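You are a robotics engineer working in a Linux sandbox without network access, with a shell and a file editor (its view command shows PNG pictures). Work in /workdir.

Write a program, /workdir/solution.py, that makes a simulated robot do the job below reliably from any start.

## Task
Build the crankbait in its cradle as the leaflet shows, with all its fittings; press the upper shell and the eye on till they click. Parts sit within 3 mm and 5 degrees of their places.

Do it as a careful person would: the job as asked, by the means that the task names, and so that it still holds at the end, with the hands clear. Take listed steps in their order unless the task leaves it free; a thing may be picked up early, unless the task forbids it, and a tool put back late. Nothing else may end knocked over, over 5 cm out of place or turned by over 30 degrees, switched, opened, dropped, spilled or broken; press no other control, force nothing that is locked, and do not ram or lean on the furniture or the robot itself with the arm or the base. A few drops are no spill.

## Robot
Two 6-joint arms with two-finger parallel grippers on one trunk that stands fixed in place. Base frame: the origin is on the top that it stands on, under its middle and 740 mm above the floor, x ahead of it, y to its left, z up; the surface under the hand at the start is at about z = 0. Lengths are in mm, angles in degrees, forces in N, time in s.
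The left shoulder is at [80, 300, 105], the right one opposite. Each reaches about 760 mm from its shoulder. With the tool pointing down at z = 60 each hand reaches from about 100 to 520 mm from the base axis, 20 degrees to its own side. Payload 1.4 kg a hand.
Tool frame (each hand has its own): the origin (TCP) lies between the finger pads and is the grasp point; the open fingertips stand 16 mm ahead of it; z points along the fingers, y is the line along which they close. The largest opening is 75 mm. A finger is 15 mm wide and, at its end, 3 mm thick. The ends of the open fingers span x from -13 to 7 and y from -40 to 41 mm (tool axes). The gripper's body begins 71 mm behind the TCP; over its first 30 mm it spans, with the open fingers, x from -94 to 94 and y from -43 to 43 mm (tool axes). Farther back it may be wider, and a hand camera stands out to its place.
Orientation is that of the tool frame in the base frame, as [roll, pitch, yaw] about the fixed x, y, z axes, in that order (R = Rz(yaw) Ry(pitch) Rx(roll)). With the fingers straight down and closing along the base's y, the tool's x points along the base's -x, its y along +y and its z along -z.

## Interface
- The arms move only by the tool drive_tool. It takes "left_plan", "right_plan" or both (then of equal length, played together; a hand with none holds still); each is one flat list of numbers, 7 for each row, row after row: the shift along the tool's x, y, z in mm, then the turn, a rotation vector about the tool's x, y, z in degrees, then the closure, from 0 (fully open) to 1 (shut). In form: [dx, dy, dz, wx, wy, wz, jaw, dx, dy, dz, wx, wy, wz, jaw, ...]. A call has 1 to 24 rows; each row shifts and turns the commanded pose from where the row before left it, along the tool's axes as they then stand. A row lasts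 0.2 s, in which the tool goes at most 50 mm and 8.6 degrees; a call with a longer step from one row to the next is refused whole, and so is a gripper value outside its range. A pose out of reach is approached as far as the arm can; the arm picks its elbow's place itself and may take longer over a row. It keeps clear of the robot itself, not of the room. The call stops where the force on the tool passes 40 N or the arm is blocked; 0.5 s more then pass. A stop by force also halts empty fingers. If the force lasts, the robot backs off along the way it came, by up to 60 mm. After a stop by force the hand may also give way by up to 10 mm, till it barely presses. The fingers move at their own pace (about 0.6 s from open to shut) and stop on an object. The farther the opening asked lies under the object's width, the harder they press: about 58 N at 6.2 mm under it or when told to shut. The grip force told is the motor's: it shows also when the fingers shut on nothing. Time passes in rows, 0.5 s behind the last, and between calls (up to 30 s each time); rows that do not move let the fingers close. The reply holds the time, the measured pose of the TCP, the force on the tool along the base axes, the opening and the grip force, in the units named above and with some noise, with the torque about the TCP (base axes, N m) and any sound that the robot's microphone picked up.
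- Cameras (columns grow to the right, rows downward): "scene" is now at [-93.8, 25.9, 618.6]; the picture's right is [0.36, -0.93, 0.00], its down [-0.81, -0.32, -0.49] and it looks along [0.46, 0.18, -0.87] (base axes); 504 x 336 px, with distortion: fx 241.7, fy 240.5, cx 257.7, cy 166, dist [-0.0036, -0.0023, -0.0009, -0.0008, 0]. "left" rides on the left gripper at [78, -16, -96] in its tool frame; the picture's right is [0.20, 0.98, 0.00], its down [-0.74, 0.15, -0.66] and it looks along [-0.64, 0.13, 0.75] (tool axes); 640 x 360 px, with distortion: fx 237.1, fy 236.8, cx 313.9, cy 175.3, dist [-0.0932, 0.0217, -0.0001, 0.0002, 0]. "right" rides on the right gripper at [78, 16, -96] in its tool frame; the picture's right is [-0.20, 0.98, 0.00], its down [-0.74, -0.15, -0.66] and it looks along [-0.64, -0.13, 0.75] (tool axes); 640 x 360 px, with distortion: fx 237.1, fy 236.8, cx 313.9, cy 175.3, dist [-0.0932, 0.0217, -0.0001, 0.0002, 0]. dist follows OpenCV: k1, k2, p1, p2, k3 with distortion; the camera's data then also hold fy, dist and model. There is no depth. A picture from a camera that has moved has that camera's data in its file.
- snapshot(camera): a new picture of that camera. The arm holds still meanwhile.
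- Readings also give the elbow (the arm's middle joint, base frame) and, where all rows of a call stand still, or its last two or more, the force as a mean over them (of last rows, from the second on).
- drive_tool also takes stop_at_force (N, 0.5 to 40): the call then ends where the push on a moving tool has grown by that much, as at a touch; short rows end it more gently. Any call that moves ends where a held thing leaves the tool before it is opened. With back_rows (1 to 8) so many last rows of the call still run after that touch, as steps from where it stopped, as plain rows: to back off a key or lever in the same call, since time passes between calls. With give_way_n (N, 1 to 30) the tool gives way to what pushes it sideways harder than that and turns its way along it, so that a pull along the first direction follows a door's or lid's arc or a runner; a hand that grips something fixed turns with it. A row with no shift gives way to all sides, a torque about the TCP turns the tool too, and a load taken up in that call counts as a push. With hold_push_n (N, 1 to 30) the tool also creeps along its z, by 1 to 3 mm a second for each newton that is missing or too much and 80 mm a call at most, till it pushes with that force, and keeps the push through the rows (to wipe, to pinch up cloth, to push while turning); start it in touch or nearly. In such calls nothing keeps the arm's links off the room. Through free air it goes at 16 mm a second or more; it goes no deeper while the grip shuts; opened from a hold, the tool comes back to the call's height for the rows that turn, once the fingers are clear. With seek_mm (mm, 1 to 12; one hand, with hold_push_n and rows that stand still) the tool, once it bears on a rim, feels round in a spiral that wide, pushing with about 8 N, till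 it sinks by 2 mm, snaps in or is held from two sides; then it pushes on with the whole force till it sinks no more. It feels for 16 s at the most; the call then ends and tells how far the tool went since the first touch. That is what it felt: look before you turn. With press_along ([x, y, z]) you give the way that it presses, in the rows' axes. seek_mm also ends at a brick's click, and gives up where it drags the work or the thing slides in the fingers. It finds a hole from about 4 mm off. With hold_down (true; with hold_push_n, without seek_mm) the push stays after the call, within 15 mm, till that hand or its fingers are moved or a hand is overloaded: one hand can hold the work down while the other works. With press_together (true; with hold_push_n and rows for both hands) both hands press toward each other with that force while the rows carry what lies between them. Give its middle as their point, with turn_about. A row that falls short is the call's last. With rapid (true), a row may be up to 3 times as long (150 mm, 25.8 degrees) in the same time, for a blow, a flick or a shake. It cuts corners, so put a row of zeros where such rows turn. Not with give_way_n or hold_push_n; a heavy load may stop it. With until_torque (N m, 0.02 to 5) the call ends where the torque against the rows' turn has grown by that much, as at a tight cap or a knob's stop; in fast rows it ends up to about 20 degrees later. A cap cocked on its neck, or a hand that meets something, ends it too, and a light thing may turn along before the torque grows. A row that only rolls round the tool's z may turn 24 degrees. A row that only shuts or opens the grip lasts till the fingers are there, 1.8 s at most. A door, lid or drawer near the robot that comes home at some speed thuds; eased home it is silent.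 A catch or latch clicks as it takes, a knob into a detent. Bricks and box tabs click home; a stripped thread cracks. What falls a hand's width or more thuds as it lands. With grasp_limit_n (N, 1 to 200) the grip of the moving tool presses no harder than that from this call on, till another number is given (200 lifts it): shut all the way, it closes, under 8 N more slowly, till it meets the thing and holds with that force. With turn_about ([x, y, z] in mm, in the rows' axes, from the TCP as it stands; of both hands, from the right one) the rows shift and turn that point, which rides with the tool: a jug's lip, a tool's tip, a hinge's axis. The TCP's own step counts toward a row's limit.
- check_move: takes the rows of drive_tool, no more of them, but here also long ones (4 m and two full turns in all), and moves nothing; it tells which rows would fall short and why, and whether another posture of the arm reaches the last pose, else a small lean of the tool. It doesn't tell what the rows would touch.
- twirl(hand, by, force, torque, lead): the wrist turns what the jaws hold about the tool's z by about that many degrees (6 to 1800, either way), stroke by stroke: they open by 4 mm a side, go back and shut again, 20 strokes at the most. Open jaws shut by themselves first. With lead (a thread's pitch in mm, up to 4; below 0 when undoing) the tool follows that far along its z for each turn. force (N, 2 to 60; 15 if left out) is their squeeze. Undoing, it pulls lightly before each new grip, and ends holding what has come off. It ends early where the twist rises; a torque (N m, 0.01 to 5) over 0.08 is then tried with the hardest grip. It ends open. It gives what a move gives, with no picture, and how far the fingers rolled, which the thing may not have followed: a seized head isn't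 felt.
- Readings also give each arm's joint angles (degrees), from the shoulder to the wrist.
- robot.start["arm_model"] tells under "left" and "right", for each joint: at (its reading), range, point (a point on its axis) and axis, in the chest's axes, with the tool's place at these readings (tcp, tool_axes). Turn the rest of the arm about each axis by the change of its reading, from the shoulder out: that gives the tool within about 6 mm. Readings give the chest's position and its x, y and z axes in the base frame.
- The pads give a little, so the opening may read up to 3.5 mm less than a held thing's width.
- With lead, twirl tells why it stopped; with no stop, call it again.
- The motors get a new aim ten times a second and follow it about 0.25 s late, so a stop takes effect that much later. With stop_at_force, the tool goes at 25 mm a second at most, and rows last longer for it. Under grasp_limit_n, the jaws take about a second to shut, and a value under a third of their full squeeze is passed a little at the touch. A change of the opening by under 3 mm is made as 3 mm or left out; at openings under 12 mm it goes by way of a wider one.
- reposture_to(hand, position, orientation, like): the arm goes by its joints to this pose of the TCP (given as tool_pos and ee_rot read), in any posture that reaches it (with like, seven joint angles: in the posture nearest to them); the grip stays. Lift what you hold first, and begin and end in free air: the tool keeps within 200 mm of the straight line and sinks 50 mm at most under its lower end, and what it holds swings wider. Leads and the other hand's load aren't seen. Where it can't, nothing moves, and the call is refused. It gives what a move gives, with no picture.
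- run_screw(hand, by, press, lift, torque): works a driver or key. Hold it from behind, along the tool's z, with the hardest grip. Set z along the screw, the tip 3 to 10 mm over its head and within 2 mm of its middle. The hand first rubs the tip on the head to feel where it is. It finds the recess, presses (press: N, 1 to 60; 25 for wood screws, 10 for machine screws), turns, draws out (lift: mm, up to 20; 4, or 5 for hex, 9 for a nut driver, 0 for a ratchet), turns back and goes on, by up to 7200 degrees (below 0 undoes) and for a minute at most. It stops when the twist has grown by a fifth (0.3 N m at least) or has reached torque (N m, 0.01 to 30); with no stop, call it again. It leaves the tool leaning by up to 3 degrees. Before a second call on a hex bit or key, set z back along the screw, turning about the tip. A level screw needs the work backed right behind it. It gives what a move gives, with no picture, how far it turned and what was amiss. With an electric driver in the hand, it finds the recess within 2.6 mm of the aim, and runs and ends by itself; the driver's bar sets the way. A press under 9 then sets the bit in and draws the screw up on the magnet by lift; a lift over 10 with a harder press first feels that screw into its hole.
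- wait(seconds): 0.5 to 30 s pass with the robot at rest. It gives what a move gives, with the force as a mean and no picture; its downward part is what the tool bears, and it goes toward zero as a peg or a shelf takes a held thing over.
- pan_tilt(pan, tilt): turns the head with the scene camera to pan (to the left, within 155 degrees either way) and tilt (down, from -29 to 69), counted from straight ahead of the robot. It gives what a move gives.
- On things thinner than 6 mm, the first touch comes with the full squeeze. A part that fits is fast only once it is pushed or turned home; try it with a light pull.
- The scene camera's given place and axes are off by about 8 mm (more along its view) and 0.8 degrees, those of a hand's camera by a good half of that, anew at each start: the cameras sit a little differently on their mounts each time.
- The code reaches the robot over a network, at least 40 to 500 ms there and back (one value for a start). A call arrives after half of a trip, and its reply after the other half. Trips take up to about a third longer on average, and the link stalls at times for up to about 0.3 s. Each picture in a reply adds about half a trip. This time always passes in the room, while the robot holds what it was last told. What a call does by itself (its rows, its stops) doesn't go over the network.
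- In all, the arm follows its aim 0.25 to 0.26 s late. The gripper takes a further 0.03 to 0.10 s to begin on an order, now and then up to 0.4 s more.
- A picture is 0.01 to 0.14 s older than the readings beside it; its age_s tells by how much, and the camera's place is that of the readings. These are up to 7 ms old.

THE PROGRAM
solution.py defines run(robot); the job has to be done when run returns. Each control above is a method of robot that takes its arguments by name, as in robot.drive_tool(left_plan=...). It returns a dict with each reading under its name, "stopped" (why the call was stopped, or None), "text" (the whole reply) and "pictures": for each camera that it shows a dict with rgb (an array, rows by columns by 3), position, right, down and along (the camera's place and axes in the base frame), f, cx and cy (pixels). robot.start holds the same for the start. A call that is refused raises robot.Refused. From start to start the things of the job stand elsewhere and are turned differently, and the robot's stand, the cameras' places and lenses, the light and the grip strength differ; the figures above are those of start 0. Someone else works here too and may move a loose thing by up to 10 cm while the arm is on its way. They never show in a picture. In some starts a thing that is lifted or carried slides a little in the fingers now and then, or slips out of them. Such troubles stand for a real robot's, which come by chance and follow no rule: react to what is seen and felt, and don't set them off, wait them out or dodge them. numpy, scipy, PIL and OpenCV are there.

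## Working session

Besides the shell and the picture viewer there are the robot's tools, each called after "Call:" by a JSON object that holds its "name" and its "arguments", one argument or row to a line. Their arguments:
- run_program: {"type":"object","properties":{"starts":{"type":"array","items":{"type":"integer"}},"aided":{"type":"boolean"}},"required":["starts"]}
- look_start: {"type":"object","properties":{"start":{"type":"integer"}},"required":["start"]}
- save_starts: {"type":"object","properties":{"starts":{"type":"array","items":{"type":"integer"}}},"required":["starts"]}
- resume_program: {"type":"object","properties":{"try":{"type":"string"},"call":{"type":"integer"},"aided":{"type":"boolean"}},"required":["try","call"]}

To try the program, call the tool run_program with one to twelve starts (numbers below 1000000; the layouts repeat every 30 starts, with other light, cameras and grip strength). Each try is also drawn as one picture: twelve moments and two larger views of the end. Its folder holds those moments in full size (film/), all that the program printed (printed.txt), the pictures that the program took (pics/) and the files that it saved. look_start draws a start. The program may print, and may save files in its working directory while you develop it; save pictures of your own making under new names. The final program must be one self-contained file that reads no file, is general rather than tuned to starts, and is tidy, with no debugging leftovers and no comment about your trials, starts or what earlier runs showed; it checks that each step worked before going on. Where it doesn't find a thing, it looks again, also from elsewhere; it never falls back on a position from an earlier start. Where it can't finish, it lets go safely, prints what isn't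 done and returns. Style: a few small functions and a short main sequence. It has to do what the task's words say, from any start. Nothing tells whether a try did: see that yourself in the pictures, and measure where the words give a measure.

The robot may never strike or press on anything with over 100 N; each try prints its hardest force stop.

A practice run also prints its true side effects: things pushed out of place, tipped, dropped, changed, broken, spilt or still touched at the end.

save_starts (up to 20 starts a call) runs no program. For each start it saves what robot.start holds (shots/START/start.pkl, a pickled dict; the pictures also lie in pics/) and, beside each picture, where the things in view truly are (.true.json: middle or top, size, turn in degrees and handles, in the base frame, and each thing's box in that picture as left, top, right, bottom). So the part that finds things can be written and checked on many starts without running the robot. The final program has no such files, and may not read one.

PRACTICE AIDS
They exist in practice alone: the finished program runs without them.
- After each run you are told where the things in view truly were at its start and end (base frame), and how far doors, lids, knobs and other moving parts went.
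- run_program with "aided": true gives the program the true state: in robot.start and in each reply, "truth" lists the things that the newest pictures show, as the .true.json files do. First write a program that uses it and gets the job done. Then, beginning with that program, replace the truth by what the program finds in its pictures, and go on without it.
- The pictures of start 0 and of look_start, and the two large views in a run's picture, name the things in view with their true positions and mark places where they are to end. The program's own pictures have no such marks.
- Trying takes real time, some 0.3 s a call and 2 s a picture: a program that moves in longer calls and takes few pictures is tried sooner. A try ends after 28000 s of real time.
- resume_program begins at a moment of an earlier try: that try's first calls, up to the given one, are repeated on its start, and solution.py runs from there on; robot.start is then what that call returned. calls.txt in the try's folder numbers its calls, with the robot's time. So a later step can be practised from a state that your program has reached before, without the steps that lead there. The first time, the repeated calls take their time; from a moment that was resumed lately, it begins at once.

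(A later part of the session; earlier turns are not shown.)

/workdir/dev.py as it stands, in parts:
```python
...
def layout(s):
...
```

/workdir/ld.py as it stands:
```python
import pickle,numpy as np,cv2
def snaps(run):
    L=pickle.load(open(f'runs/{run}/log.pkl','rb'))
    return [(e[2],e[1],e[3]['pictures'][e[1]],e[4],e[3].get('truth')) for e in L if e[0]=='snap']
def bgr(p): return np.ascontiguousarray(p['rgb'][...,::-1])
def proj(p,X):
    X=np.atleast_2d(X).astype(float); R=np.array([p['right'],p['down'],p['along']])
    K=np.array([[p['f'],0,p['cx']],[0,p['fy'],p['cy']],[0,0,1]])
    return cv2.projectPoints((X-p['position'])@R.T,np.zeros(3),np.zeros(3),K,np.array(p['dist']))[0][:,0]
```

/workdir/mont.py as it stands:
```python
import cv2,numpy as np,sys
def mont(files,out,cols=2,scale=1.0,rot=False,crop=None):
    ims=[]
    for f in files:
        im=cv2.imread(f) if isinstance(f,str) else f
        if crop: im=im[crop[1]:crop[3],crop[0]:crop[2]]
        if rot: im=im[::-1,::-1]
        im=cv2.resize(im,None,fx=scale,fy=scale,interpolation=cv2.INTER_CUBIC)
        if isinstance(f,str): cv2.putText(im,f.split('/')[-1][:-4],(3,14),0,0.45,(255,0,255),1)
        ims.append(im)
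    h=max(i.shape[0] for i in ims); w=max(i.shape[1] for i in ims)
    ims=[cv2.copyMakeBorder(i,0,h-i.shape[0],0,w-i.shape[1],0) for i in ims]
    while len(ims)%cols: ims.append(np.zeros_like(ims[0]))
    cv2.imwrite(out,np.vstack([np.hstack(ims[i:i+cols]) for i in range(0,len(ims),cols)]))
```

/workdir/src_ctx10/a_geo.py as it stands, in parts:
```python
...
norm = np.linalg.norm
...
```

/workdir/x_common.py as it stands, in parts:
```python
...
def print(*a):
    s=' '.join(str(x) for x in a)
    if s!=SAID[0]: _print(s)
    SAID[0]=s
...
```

```bash
cd /workdir && sed -n 60,90p dev.py; cat x_truth.py; cat > q24.py <<'E'
from dev import *
for s in range(30):
    if s==20: continue
    L=layout(s); o=''
    for k,v in L.items():
        if 'shell' in k:
            for t in (v if isinstance(v,list) else [v]):
                c=np.array(t['centre']); o+=' | %s %s y%d t%d r%d'%(k[:12],c.round(),t['yaw'],t['tilt'],norm(c[:2]-(60,300)))
    print(s,o)
E
python3 q24.py 2>&1 | head -40; cat p2.py
```

```text
    for cam in('scene','left','right'):
        got={}
        for t in json.load(open(f'/workdir/shots/{s}/pics/000_{cam}.true.json'))['things']: got.setdefault(t['name'],[]).append(t)
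        for k,v in got.items():
            for t in v:
                if not any(norm(np.subtract(t['centre'],u['centre']))<3 for u in T.get(k,[])): T.setdefault(k,[]).append(t)
    return T
def flatpose(t,z=0): return at(*t['centre'][:2],z,t['yaw'])
STARTS=[s for s in range(30) if s!=20]
NAMES={'lower shell':'lower lure shell','upper shell':'upper lure shell','weight':'ballast weight','rattle':'rattle capsule','hanger':'hook hanger','lip':'diving lip','fin':'tail fin','eye':'lure eye'}
def set_truth(b,things):
    by={}; b.clutter=np.zeros(CELLS,np.float32); b.boards=np.zeros(CELLS//2,bool)
    for t in things:
        if not any(norm(np.subtract(t['centre'],u['centre']))<3 for u in by.get(t['name'],[])): by.setdefault(t['name'],[]).append(t)
    c=by['lure cradle'][0]; b.mark(b.cradle,at(*c['centre'][:2],0,c['yaw'])@at(-12))
    c=by['lure fittings board'][0]; b.mark(b.board,at(*c['centre'][:2],0,c['yaw']))
    for p in b.parts:
        if p.on_board is not None: p.put(b.board.T@p.on_board,b.board); continue
        L=by.get(NAMES.get(p.name) or NAMES[p.name[:-2]],[])
        if not L: continue
        t=L.pop(0); c=t['centre']
        if p.slug: p.put(at(*c,t['yaw']+90)@turn(y=90 if t['tilt']>45 else 0)@at(z=-10))
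        else: p.put(at(*c,t['yaw'])@at(z=4.5 if p.shape is LOWER else -7))
    g=np.stack(np.mgrid[:CELLS[0],:CELLS[1]],-1)+CORNER
    for t in by.get('leaflet',[]):
        l=moved(inv(at(*t['centre'][:2],0,t['yaw'])),np.dstack([g,0*g[...,0]]))
        b.clutter=np.maximum(b.clutter,np.clip(3*np.minimum(210-abs(l[...,0]),l[...,1]+96),0,300)).astype(np.float32)
    for t in by.get('lure shell board',[]):
        l=moved(inv(at(*t['centre'][:2],0,t['yaw'])),np.dstack([g,0*g[...,0]]))
        b.clutter=np.maximum(b.clutter,18*((abs(l[...,0])<93)&(abs(l[...,1])<103))).astype(np.float32)
    for t in by.get('blue t-shirt',[]):
        b.clutter=np.maximum(b.clutter,np.clip(3*(115-norm(g-t['centre'][:2],axis=-1)),0,110)).astype(np.float32)
    for y in(300,-300): b.clutter=np.maximum(b.clutter,np.clip(3*(85-norm(g-(40,y),axis=-1)),0,150)).astype(np.float32)
    b.clutter=np.float32([.75*b.clutter-22,b.clutter])
0  | lower lure s [231. 495.  19.] y2 t7 r259 | upper lure s [409. 503.  23.] y58 t5 r403 | lure shell b [348. 464.   9.] y-98 t0 r331
1  | lower lure s [162. 161.  19.] y-152 t7 r172 | upper lure s [368. 320.  19.] y146 t11 r308 | lure shell b [278. 243.   9.] y-78 t0 r225
2  | lower lure s [424. 496.  24.] y75 t8 r413 | upper lure s [520. 481.  15.] y69 t18 r494 | lure shell b [394. 448.   9.] y-103 t0 r365
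3  | lower lure s [149. 185.  22.] y-86 t0 r145 | upper lure s [345. 208.  23.] y109 t9 r299 | lure shell b [264. 216.   9.] y-113 t0 r220
4  | lower lure s [151. 461.  22.] y-121 t0 r184 | upper lure s [310. 503.  21.] y-99 t5 r322 | lure shell b [256. 430.   9.] y-80 t0 r235
5  | lower lure s [185. 517.  16.] y-107 t19 r250 | upper lure s [377. 463.  22.] y76 t9 r356 | lure shell b [288. 451.   9.] y-106 t0 r273
6  | lower lure s [138. 102.  10.] y85 t0 r212 | upper lure s [367. 210.  19.] y-37 t0 r319 | lure shell b [267. 154.   9.] y-89 t0 r253
7  | lower lure s [313. 498.  17.] y-13 t18 r321 | upper lure s [328. 336.  24.] y81 t10 r270 | lure shell b [309. 391.   9.] y-99 t0 r265
8  | lower lure s [163. 494.  16.] y-107 t16 r219 | upper lure s [360. 422.  21.] y-65 t9 r323 | lure shell b [280. 463.   9.] y-109 t0 r273
9  | lower lure s [236. 297.  10.] y113 t0 r176 | upper lure s [427. 348.  25.] y-88 t0 r370 | lure shell b [377. 345.   9.] y-87 t0 r320
10  | lower lure s [126. 475.  17.] y72 t11 r187 | upper lure s [347. 449.  19.] y100 t0 r323 | lure shell b [250. 478.   9.] y-86 t0 r260
11  | lower lure s [270. 478.  15.] y101 t14 r275 | upper lure s [508. 490.  17.] y107 t16 r486 | lure shell b [399. 461.   9.] y-91 t0 r375
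12  | lower lure s [309. 461.  22.] y-157 t10 r296 | upper lure s [516. 482.  18.] y166 t9 r490 | lure shell b [408. 455.   9.] y-89 t0 r380
13  | lower lure s [161. 548.  10.] y-108 t0 r267 | upper lure s [381. 461.  18.] y113 t11 r359 | lure shell b [263. 450.   9.] y-111 t0 r252
14  | lower lure s [221. 475.  20.] y9 t8 r237 | upper lure s [345. 394.  23.] y67 t9 r300 | lure shell b [331. 431.   9.] y-108 t0 r301
15  | lower lure s [154. 411.  16.] y-97 t19 r145 | upper lure s [348. 495.  23.] y64 t4 r347 | lure shell b [274. 452.   9.] y-95 t0 r262
16  | lower lure s [218. 463.  18.] y171 t6 r227 | upper lure s [463. 452.  17.] y34 t9 r430 | lure shell b [345. 420.   9.] y-99 t0 r309
17  | lower lure s [194.  42.  19.] y42 t8 r290 | upper lure s [394. 127.  19.] y112 t0 r376 | lure shell b [300. 135.   9.] y-79 t0 r291
18  | upper lure s [366. 510.  19.] y159 t0 r371 | lure shell b [329. 437.   9.] y-98 t0 r301
19  | lower lure s [265. 388.  17.] y118 t15 r223 | upper lure s [490. 431.  16.] y117 t15 r449 | lure shell b [384. 390.   9.] y-79 t0 r336
21  | lower lure s [187. 409.  17.] y-97 t11 r167 | upper lure s [371. 402.  22.] y100 t9 r327 | lure shell b [304. 455.   9.] y-71 t0 r289
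22  | lower lure s [279. 396.  22.] y-36 t0 r239 | upper lure s [281. 558.  19.] y-140 t0 r339 | lure shell b [342. 483.   9.] y-76 t0 r336
23  | lower lure s [233. 475.  28.] y-58 t0 r246 | upper lure s [344. 491.  25.] y-88 t5 r342 | lure shell b [292. 452.   9.] y-74 t0 r277
24  | lower lure s [177. 282.  10.] y-83 t0 r118 | upper lure s [276. 470.  22.] y105 t7 r274 | lure shell b [273. 420.   9.] y-72 t0 r244
25  | lower lure s [232. 493.  17.] y152 t7 r258 | upper lure s [469. 519.  19.] y-160 t9 r463 | lure shell b [374. 472.   9.] y-77 t0 r358
26  | lower lure s [257. 358.  24.] y174 t10 r205 | upper lure s [409. 391.  24.] y-74 t11 r360 | lure shell b [331. 415.   9.] y-77 t0 r294
27  | lower lure s [231. 353.  20.] y-9 t8 r179 | upper lure s [480. 466.  16.] y-17 t6 r451 | lure shell b [346. 421.   9.] y-93 t0 r310
28  | lower lure s [294. 426.  23.] y148 t10 r265 | upper lure s [490. 484.  19.] y170 t0 r467 | lure shell b [391. 423.   9.] y-107 t0 r353
29  | lower lure s [324. 482.  28.] y73 t0 r320 | upper lure s [506. 496.  13.] y-90 t14 r487 | lure shell b [383. 443.   9.] y-87 t0 r353
from dev import *
import time
class FakeRobot:
    def __init__(s,st): s.start=pickle.load(open(f'shots/{st}/start.pkl','rb'))
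exec(open('x_truth.py').read())
def bench_of(st):
    b=Bench(FakeRobot(st)); set_truth(b,[t for v in layout(st).values() for t in v]); return b
def lean_of(T): return np.degrees(np.arcsin(T[2,0]*-1))
if __name__=='__main__':
  for st in [int(a) for a in sys.argv[1:]] or STARTS:
    b=bench_of(st); line='%2d'%st; t=time.time()
    for p in b.parts:
        if p.offset is None: line+=' %s:?'%p.name[:1]
        else:
          txt=''
          for k in range(3):
            try: arm,g,s,e,seat=route(b,p)
            except Trouble: txt+='XXX'; break
            txt+='%s%d/%d'%(arm.side[0].upper(),lean_of(s@g.T),lean_of(e@g.T))
            if seat: break
            txt+='>(%d,%d)'%tuple(e[:2,3]); p.put(at(*e[:2,3],-p.foot,yaw_of(e)))
          line+=' %s:%s'%(p.name[:2],txt)
        p.put(p.goal,p.host)
    print(line,'%.0fs'%(time.time()-t),flush=True)
```

```bash
cd /workdir && for d in runs/022_start*; do echo "== $d"; cut -c1-260 $d/printed.txt | head -14; done
```

```text
== runs/022_start1
#65 lower shell; the lower shell is not where it was; trying again
#111 weight 1; the cradle has been moved; trying again
#134 lower shell; aside #146 weight 1; #180 weight 2; #213 rattle 1; #251 rattle 2; #286 hanger 1; the fingers missed the hanger 1; trying again
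no hand can move the hanger 1; trying again
the fingers missed the hanger 1; trying again
no hand can move the hanger 1; trying again
the fingers missed the hanger 1; trying again
no hand can move the hanger 1; trying again
the fingers missed the hanger 1; trying again
no hand can move the hanger 1; trying again
the hanger 1 is not where it was; trying again
no hand can move the hanger 1; trying again
Stopped: the hanger 1 would not go in. Not done: hanger 1, hanger 2, lip, fin, upper shell, eye
#649 cpu 423 rss ['296']
== runs/022_start13
#54 lower shell; aside #108 weight 1; the right arm was stopped on its way; trying again
Stopped: the weight 1 would not go in. Not done: weight 1, weight 2, rattle 1, rattle 2, hanger 1, hanger 2, lip, fin, upper shell, eye
#147 cpu 97 rss ['305']
== runs/022_start15
#56 lower shell; #87 weight 1; #127 weight 2; aside #189 rattle 1; #226 rattle 2; #261 hanger 1; #286 hanger 2; #318 lip; #346 fin; aside hook- #409 upper shell; aside   #473  heard: snap
#474 eye;   #509  heard: snap
#511 cpu 209 rss ['308']
== runs/022_start21
#60 lower shell; aside the lower shell is not where it was; trying again
the cradle has been moved; trying again
aside the right arm was stopped on its way; trying again
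Stopped: the lower shell would not go in. Not done: lower shell, weight 1, weight 2, rattle 1, rattle 2, hanger 1, hanger 2, lip, fin, upper shell, eye
#182 cpu 140 rss ['283']
== runs/022_start60
#60 lower shell; #90 weight 1; work- work- work- aside #155 lower shell; #160 weight 1; #194 weight 2; the weight 2 is not where it was; trying again
the right arm was stopped on its way; trying again
aside the fingers missed the weight 2; trying again
the right arm was stopped on its way; trying again
the left arm was stopped on its way; trying again
Stopped: the weight 2 would not go in. Not done: weight 2, rattle 1, rattle 2, hanger 1, hanger 2, lip, fin, upper shell, eye
#305 cpu 203 rss ['322']
== runs/022_start63
#61 lower shell; the cradle has been moved; trying again
#108 weight 1; #146 weight 2; the left arm was stopped on its way; trying again
Stopped: the weight 2 would not go in. Not done: weight 2, rattle 1, rattle 2, hanger 1, hanger 2, lip, fin, upper shell, eye
#176 cpu 109 rss ['248']
== runs/022_start65
#69 lower shell; work- #112 weight 1; #149 weight 2; #188 rattle 1; #230 rattle 2; aside #289 hanger 1; hook- seat- the hanger 1 is not where it was; trying again
no hand can move the hanger 1; trying again
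no hand camera can look there; trying again
Stopped: the hanger 1 would not go in. Not done: hanger 1, hanger 2, lip, fin, upper shell, eye
#460 cpu 263 rss ['312']
== runs/022_start67
#54 lower shell; the cradle has been moved; trying again
#100 weight 1; #142 weight 2; #186 rattle 1; #227 rattle 2; #274 hanger 1; #301 hanger 2;   #321 (right hand): the held thing left the tool;
the hanger 2 slipped out; trying again
the fingers missed the hanger 2; trying again
no hand can move the hanger 2; trying again
no hand camera can look there; trying again
Stopped: the hanger 2 would not go in. Not done: hanger 2, lip, fin, upper shell, eye
#498 cpu 285 rss ['260']
== runs/022_start71
#57 lower shell; #97 weight 1; #133 weight 2; aside #195 rattle 1; the rattle 1 is not where it was; trying again
the left arm does not reach there; trying again
#241 rattle 2; the rattle 2 is not where it was; trying again
work- the cradle has been moved; trying again
#336 lower shell; aside #359 rattle 2; #400 hanger 1; the fingers missed the hanger 1; trying again
#481 hanger 2; #511 lip; #540 fin; #572 upper shell; no hand can move the upper shell; trying again
Stopped: the upper shell would not go in. Not done: upper shell, eye
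#646 cpu 434 rss ['312']
== runs/022_start72
#61 lower shell; #102 weight 1; #140 weight 2; aside #246 rattle 1; #290 rattle 2; #326 hanger 1; the hanger 1 is not where it was; trying again
no hand can move the hanger 1; trying again
#430 hanger 2; #456 lip; #487 fin; #514 upper shell; aside seat- work- work-   #648  heard: snap
#649 eye;   #686  heard: snap
#688 cpu 342 rss ['298']
== runs/022_start84
#61 lower shell; the right arm was stopped on its way; trying again
the fingers missed the lower shell; trying again
the right arm was stopped on its way; trying again
Stopped: the lower shell would not go in. Not done: lower shell, weight 1, weight 2, rattle 1, rattle 2, hanger 1, hanger 2, lip, fin, upper shell, eye
#178 cpu 149 rss ['291']
== runs/022_start89
#65 lower shell; aside #123 weight 1; #160 weight 2; #201 rattle 1; #239 rattle 2; #323 hanger 1; hook- #358 hanger 2; hook- hook- hook- aside #412 lower shell; #416 hanger 2; #449 lip; #479 fin; aside hook- #548 upper shell; no hand can move the upper shell; 
aside   #626  heard: snap
#627 eye;   #664  heard: snap
#666 cpu 283 rss ['306']
```

```bash
cd /workdir && python3 lv.py 022_start72 326 430 | cut -c1-175 | head -50; python3 lv.py 022_start65 326 380 | cut -c1-175 | head -30;  python3 lv.py 022_start67 321 420 | cut -c1-175 | head -40
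```

```text
#326 rattle 2 view<seated<g l tip [380.9  84.5  67.6] o21.5 F-0.8 cbl fit [310.  142.7  13.3] y3.7 t6.0 s1.00 n140 true [312, 141, 23] y58 t0
  >> seated True
#329 hanger 1 refit<pick<fetch l tip [304.1   5.7  55.3] o24.6 F0.0 cbl fit [323.    7.6  22.3] y-81.1 t0.0 s0.00 n166 true [311, 4, 23] y-82 t0
#332 hanger 1 view<examine<find l tip [292.7 -10.8  84.1] o24.6 F-2.1 cbl fit [161.2 171.8   6. ] y96.2 t12.2 s0.37 n166 true [311, 4, 23] y-82 t0
#335 hanger 1 view<examine<find r tip [445.  -86.3  77.8] o21.5 F-0.8 b fit [ 472.2 -113.5    4.4] y-129.2 t2.0 s0.64 n50 true [319, -46, 23] y-82 t0
#337 hanger 1 view<examine<find r tip [ 458.1 -107.7   70.3] o21.5 F-0.7 b fit [ 472.4 -114.     8.8] y-130.8 t5.1 s0.52 n32 true [319, -46, 23] y-82 t0
#340 hanger 1 view<examine<find r tip [ 459.7 -127.6   64.1] o21.5 F0.9 b fit [447.4 -61.9  12.8] y84.4 t0.0 s0.00 n44 true [319, -46, 23] y-82 t0
#342 hanger 1 view<examine<find r tip [ 462.2 -112.2   81.5] o21.5 F-2.1 cbl fit [450.  -75.6  18.9] y146.3 t7.7 s0.14 n166 true [319, -46, 23] y-82 t0
#344 hanger 1 view<survey<take_stock r tip [ 299.1 -296.2  160.3] o21.5 F0.0 b 
#346 hanger 1 view<survey<take_stock r tip [183.9  -9.8 158.8] o21.5 F-2.2 cbl 
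#348 hanger 1 view<survey<take_stock r tip [409.7  22.1 165.9] o21.5 F-2.3 cb 
#350 hanger 1 view<survey<take_stock r tip [ 361.4 -317.3  179.7] o21.5 F1.4 b 
#352 hanger 1 view<survey<take_stock r tip [ 264.5 -319.2  171.5] o21.5 F0.9 b 
#354 hanger 1 view<survey<take_stock r tip [ 535.5 -321.   176.9] o21.5 F-3.1  
#356 hanger 1 view<survey<take_stock r tip [ 527.7 -190.5  108.5] o21.5 F-0.3 b 
#358 hanger 1 view<survey<take_stock r tip [ 418.2 -344.1  137.1] o21.5 F1.5  
#360 hanger 1 view<survey<take_stock r tip [ 343.  -339.3  143.4] o21.5 F1.0  
#362 hanger 1 view<survey<take_stock r tip [155.8 -67.4 164.8] o21.5 F0.8 cb 
#365 hanger 1 view<survey<take_stock l tip [253.9 450.8 159.8] o24.6 F0.4 cl 
#367 hanger 1 view<survey<take_stock l tip [434.  405.9 154.3] o24.6 F-0.4 cl 
#369 hanger 1 view<survey<take_stock l tip [117.5 519.1 122.1] o24.6 F0.8  
#371 hanger 1 view<survey<take_stock l tip [415.2 239.3 138.3] o24.6 F-2.0 cl 
#373 hanger 1 view<survey<take_stock l tip [368.9 492.6 156.5] o24.6 F-1.3 cl 
#375 hanger 1 view<examine<find l tip [316.6  35.3  82.7] o24.6 F0.7 cbl fit [447.1  -6.6  11.6] y37.9 t4.9 s0.70 n37 true [319, -46, 23] y-82 t0
#377 hanger 1 view<examine<find l tip [455.1   5.1  74.8] o24.6 F-1.6 cbl fit [449.7 -52.2   5.2] y47.6 t0.9 s0.58 n53 true [319, -46, 23] y-82 t0
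#379 hanger 1 view<examine<find l tip [447.5  -5.7  58.4] o24.6 F0.3 b fit [451.9 -22.4  14.5] y-152.7 t8.9 s0.52 n166 true [319, -46, 23] y-82 t0
#381 hanger 1 view<examine<find l tip [455.   15.3  73.9] o24.6 F0.4 cbl fit [449.9 -55.   11.4] y55.8 t0.6 s0.00 n67 true [319, -46, 23] y-82 t0
#383 hanger 1 view<examine<find l tip [320.7  39.7  72.3] o24.6 F1.0 cbl fit [446.7  -8.6  12.1] y15.5 t2.2 s0.55 n40 true [319, -46, 23] y-82 t0
#385 hanger 1 view<examine<find l tip [452.5  10.3  70.3] o24.6 F-1.2 cbl fit [452.  -26.4   6.8] y-154.5 t1.5 s0.68 n45 true [319, -46, 23] y-82 t0
#387 hanger 1 view<examine<find l tip [447.2 -10.6  69.5] o24.6 F1.0 b fit [451.3 -27.7  11.1] y-155.6 t3.6 s0.47 n35 true [319, -46, 23] y-82 t0
#390 hanger 1 view<examine<find l tip [452.8   5.7  67.6] o24.6 F1.1 cbl fit [452.5 -26.2  17. ] y-154.9 t0.3 s0.40 n83 true [319, -46, 23] y-82 t0
#392 hanger 1 view<examine<find l tip [447.1 -11.7  63.5] o24.6 F1.1 b fit [447.3  -7.9  12.3] y12.2 t19.8 s0.60 n39 true [319, -46, 23] y-82 t0
#395 hanger 1 view<examine<find l tip [455.5  13.1  64.5] o24.6 F0.6 cbl fit [449.9 -53.2   4.1] y45.3 t1.8 s0.56 n50 true [319, -46, 23] y-82 t0
#398 hanger 1 view<examine<find r tip [455.8 -71.7  70.6] o21.5 F0.7 cbl fit [449.7 -53.1   6.4] y42.5 t11.5 s0.00 n47 true [319, -46, 23] y-82 t0
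#401 hanger 1 view<examine<find r tip [452.1 -39.9  64.3] o21.5 F1.1 b fit [442.3 -14.2   8.1] y51.2 t0.8 s0.54 n37 true [319, -46, 23] y-82 t0
#403 hanger 1 view<examine<find r tip [324.3   1.9  81.4] o21.5 F-0.2 b fit [322.5   7.5  22.2] y-81.3 t0.4 s0.99 n166 true [311, 4, 23] y-82 t0
#405 hanger 1 view<examine<find r tip [314.9   6.5  88. ] o21.5 F1.2 cbl fit [322.5   7.9  22.4] y-81.1 t0.9 s0.99 n166 true [311, 4, 23] y-82 t0
#408 hanger 1 refit<pick<fetch r tip [302.5   7.4  54.1] o24.6 F0.2 cbl fit [322.7   7.8  22.2] y-81.2 t0.2 s0.99 n166 true [311, 4, 23] y-82 t0
#410 hanger 1 refit<pick<fetch r tip [306.1   5.   39.2] o24.6 F-0.2 cbl fit [323.5   7.9  21.6] y-81.2 t0.3 s0.99 n166 true [311, 4, 23] y-82 t0
#414 hanger 1 pick<fetch<advance r tip [306.3   5.1  20.5] o11.0 F-0.6 bl 
#416 hanger 1 track<pick<fetch r tip [307.3   6.5  55.3] o11.0 F0.5 cbl fit [324.7   9.6  56.7] y-79.7 t0.9 s0.94 n92 true [313, 5, 58] y-81 t1
#418 hanger 1 track<hover<insert r tip [263.8 100.5  60.2] o11.0 F-2.0 cl fit [263.  117.9  61.8] y2.8 t0.7 s0.57 n93 true [263, 105, 63] y1 t1
#420 hanger 1 watch<line_up<hook_in r tip [256.3 100.4  29.3] o11.0 F1.4 cl 
#422 hanger 1 watch<hook_in<g r tip [259.2 103.4  20.1] o11.0 F1.0 cl 
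  >> hook_in True [0.6 1.1 0.4] q [ 61.  32.  83.  48.  78. -26.]
#427 hanger 1 view<seated<g r tip [262.1 104.8  88.8] o22.9 F-1.4 cbl 
#430 hanger 1 view<seated<g l tip [260.7 112.6  84.9] o24.6 F0.3 cbl fit [257.9 119.8  21.4] y3.4 t1.0 s0.89 n332 true [258, 108, 22] y3 t0
  >> seated True
#326 hanger 1 watch<hook_in<g r tip [353.7 151.1  22.4] o10.9 F2.5 cl 
  >> hook_in True [ 0.8 -0.9  0.7] q [  69.   53.   53.   64.  113. -113.]
#333 hanger 1 view<seated<g l tip [359.1 154.9  62.2] o21.8 F-1.2 cbl 
#335 hanger 1 view<seated<g l tip [340.4 151.9  90.7] o21.8 F-1.1 cbl fit [329.1 152.7  21.9] y85.9 t5.1 s0.55 n332 true [341, 153, 20] y87 t43
#338 hanger 1 view<seated<g l tip [412.4 152.3  53.1] o21.8 F-1.0 cl fit [328.8 152.2  21.6] y85.8 t5.1 s0.48 n498 true [341, 153, 20] y87 t43
  >> seated False
#340 hanger 1 view<examine<find l tip [358.7 169.4  87.2] o21.8 F0.8  fit [276.7 138.7   6.1] y-91.8 t3.1 s0.34 n144 true [341, 153, 20] y87 t43
#342 hanger 1 view<examine<find l tip [356.3 147.5  63.2] o21.8 F1.4 cbl fit [328.2 152.7  22.2] y84.3 t3.6 s0.59 n166 true [341, 153, 20] y87 t43
#345 hanger 1 refit<pick<fetch l tip [352.2 149.3  60.9] o24.6 F0.5 cbl fit [325.  157.7  19.3] y80.9 t9.1 s0.00 n68 true [341, 153, 20] y87 t43
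#348 hanger 1 view<examine<find l tip [364.4 149.6  58.4] o24.6 F-1.7 cbl fit [361.2 298.3  11. ] y3.1 t6.3 s0.37 n166 true [341, 153, 20] y87 t43
#350 hanger 1 view<examine<find l tip [412.2 151.1  55.5] o24.6 F-0.1 cl fit [278.1 301.   12.1] y89.3 t30.0 s0.93 n166 true [341, 153, 20] y87 t43
#352 hanger 1 view<examine<find l tip [302.3 330.9  74.8] o24.6 F-0.8 c fit [278.5 305.6  16.5] y123.0 t81.2 s1.00 n166 true [341, 153, 20] y87 t43
#354 hanger 1 view<examine<find l tip [295.9 297.7  55.6] o24.6 F1.1 cl fit [281.2 307.1   8.5] y142.4 t81.3 s0.35 n166 true [341, 153, 20] y87 t43
#357 hanger 1 view<examine<find l tip [295.6 280.   70.6] o24.6 F-1.4 cl fit [280.8 306.8   8.4] y-162.2 t94.9 s1.00 n166 true [341, 153, 20] y87 t43
#360 hanger 1 view<examine<find l tip [286.8 314.8  46.9] o24.6 F0.2 c fit [289.9 306.4  10.3] y-171.2 t94.9 s0.31 n60 true [341, 153, 20] y87 t43
#363 hanger 1 view<examine<find l tip [295.5 336.5  73.3] o24.6 F0.5  fit [110.3 277.4   9.7] y-80.9 t8.3 s0.55 n166 true [341, 153, 20] y87 t43
#365 hanger 1 view<examine<find l tip [170.7 201.   56.1] o24.6 F-0.4 cl fit [360.1  62.9   4.6] y-142.0 t31.9 s0.99 n166 true [341, 153, 20] y87 t43
#367 hanger 1 view<examine<find l tip [364.6  83.5  80.7] o24.6 F-2.0 c fit [351.1  61.2   1.4] y175.9 t2.7 s0.43 n166 true [341, 153, 20] y87 t43
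#369 hanger 1 view<survey<take_stock l tip [357.9  24.  118.4] o24.6 F-1.4 cb 
#371 hanger 1 view<survey<take_stock l tip [267.6 454.9 171. ] o24.6 F0.2 cl 
#373 hanger 1 view<survey<take_stock l tip [465.4 347.3 127.9] o24.6 F-0.7 cl 
#375 hanger 1 view<survey<take_stock l tip [274.6 177.2  96.1] o24.6 F-1.0 cl 
#377 hanger 1 view<survey<take_stock l tip [388.8 531.6 164.7] o24.6 F-2.1 cl 
#379 hanger 1 view<survey<take_stock l tip [120.8 530.8 129.7] o24.6 F1.8 cl 
#325 hanger 2 view<examine<find l tip [311.2 137.2  80. ] o59.6 F-1.2 c fit [289.8 109.   21.5] y-7.7 t2.8 s0.97 n166 true [282, 102, 22] y-8 t0
#327 hanger 2 view<examine<find l tip [278.2 109.6  93.6] o59.6 F-0.3 bl fit [289.8 109.5  20.4] y-7.5 t1.0 s0.90 n166 true [282, 102, 22] y-8 t0
#330 hanger 2 refit<pick<fetch l tip [293.2  90.1  68.1] o24.4 F0.9 c fit [290.2 108.5  24. ] y-7.8 t0.0 s0.91 n166 true [282, 102, 22] y-8 t0
#333 hanger 2 refit<pick<fetch l tip [289.5  86.9  45.9] o24.4 F-0.1 cl fit [290.2 108.6  24. ] y-8.2 t0.0 s0.82 n166 true [282, 102, 22] y-8 t0
#341 hanger 2 view<examine<find l tip [301.4 120.2  92.7] o11.8 F0.5 cl fit [407.  149.   11.2] y-6.6 t5.0 s0.32 n166 true [282, 99, 20] y-7 t43
#343 hanger 2 view<examine<find l tip [297.3  90.7  73.7] o11.8 F0.3 cbl fit [404.  152.7   8.5] y-93.9 t0.7 s0.25 n166 true [282, 99, 20] y-7 t43
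#345 hanger 2 view<survey<take_stock l tip [305.4 -20.7 129.7] o11.8 F-1.7 bl 
#347 hanger 2 view<survey<take_stock l tip [365.7 370.8 170.1] o11.8 F-0.2  
#349 hanger 2 view<survey<take_stock l tip [435.1  70.4 129.5] o11.8 F-0.7 cbl 
#351 hanger 2 view<survey<take_stock l tip [436.5 508.8 168.3] o11.8 F-2.3  
#353 hanger 2 view<survey<take_stock l tip [166.5 545.  171.1] o11.8 F1.7  
#355 hanger 2 view<survey<take_stock l tip [395.7 225.9 121.6] o11.8 F-0.3  
#358 hanger 2 view<survey<take_stock l tip [168.9  29.4 167.4] o11.8 F1.1 cbl 
#361 hanger 2 view<survey<take_stock r tip [ 393.4 -370.1  158.6] o0.0 F0.1  
#363 hanger 2 view<survey<take_stock r tip [162.9 -47.3 134. ] o0.0 F0.4 cb 
#365 hanger 2 view<survey<take_stock r tip [ 336.7 -390.6  102. ] o0.0 F-1.7 b fit [ 202.1 -241.9   -2.9] y-107.7 t0.6 s0.00 n166 true [239, 104, 22] y-8 t0
#367 hanger 2 view<survey<take_stock r tip [ 365.7 -267.5  157.4] o0.0 F1.3 b 
#369 hanger 2 view<survey<take_stock r tip [ 184.5 -397.6  103.3] o0.0 F0.7  
#371 hanger 2 view<survey<take_stock r tip [ 205.5 -375.2  176. ] o0.0 F-1.1  
#374 hanger 2 view<examine<find l tip [198.4 206.4  74.2] o11.8 F1.3 l fit [264.2  88.1   1.2] y-9.7 t6.9 s0.22 n166 true [282, 99, 20] y-7 t43
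#376 hanger 2 view<examine<find l tip [246.3  78.   69.9] o11.8 F-0.1 cl fit [323.3  57.3   2.3] y172.0 t1.2 s0.29 n166 true [282, 99, 20] y-7 t43
#378 hanger 2 view<examine<find l tip [277.4  79.8  87.8] o11.8 F-1.4 cbl fit [391.9  55.6   9.1] y-168.5 t44.7 s0.86 n166 true [282, 99, 20] y-7 t43
#380 hanger 2 view<examine<find l tip [396.3 123.   79.4] o11.8 F-0.1 cbl fit [ 94.4 239.   -8.6] y-3.0 t30.0 s0.00 n166 true [239, 104, 22] y-8 t0
#382 hanger 2 view<examine<find l tip [384.7  46.4  77.2] o11.8 F-1.9 cbl fit [159.9  91.3  12.9] y73.0 t5.8 s0.33 n166 true [239, 104, 22] y-8 t0
#384 hanger 2 view<examine<find l tip [378.4  55.4  73.8] o11.8 F0.7 cl fit [393.5  59.5   2.8] y-152.2 t78.9 s0.52 n61 true [282, 99, 20] y-7 t43
#387 hanger 2 view<examine<find l tip [394.9  78.3  79.8] o11.8 F0.6 cl fit [393.4  63.8   4.5] y-88.2 t91.4 s1.00 n67 true [282, 99, 20] y-7 t43
#389 hanger 2 view<examine<find l tip [406.2  67.8  52.7] o11.8 F-0.6 cb fit [395.2  70.1   0.3] y-87.6 t91.4 s0.38 n61 true [282, 99, 20] y-7 t43
#392 hanger 2 view<examine<find l tip [383.6  56.8  64.8] o11.8 F-0.2 cbl fit [395.3  53.7   4.1] y-122.2 t0.6 s0.38 n166 true [282, 99, 20] y-7 t43
#394 hanger 2 view<examine<find l tip [415.4  -1.9  66. ] o11.8 F-2.8 cb fit [399.   65.8  -1.7] y-166.4 t66.9 s0.96 n62 true [282, 99, 20] y-7 t43
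#396 hanger 2 view<examine<find l tip [391.2  60.5  65.8] o11.8 F-1.0 cbl fit [392.9  66.6  -4.3] y-67.1 t95.3 s1.00 n59 true [282, 99, 20] y-7 t43
#398 hanger 2 view<examine<find l tip [381.5  80.7  65.2] o11.8 F0.3 cbl fit [ 417.7 -120.8   18.6] y-29.7 t5.3 s0.50 n166 true [282, 99, 20] y-7 t43
#400 hanger 2 view<survey<take_stock l tip [351.1  16.9 131.5] o11.8 F-0.4 cbl 
#402 hanger 2 view<survey<take_stock l tip [301.7 438.9 141.4] o11.8 F2.1 cl 
#404 hanger 2 view<survey<take_stock l tip [456.6 331.2 135.9] o11.8 F-1.1 cl 
#406 hanger 2 view<survey<take_stock l tip [145.2 546.6 138.4] o11.8 F1.0 l 
#408 hanger 2 view<survey<take_stock l tip [252.3 274.7 101.2] o11.8 F1.3 c 
#410 hanger 2 view<survey<take_stock l tip [410.4 192.8 151.2] o11.8 F-0.7 cl 
#412 hanger 2 view<survey<take_stock l tip [463.1 490.  158.6] o11.8 F-0.2 cl 
#415 hanger 2 view<survey<take_stock r tip [ 291.  -295.1  152. ] o0.0 F0.3 b 
#417 hanger 2 view<survey<take_stock r tip [ 453.8 -411.9  152. ] o0.0 F-0.8  fit [ 571.2 -550.8   -3.5] y-98.5 t1.3 s0.28 n166 true [282, 99, 20] y-7 t43
```

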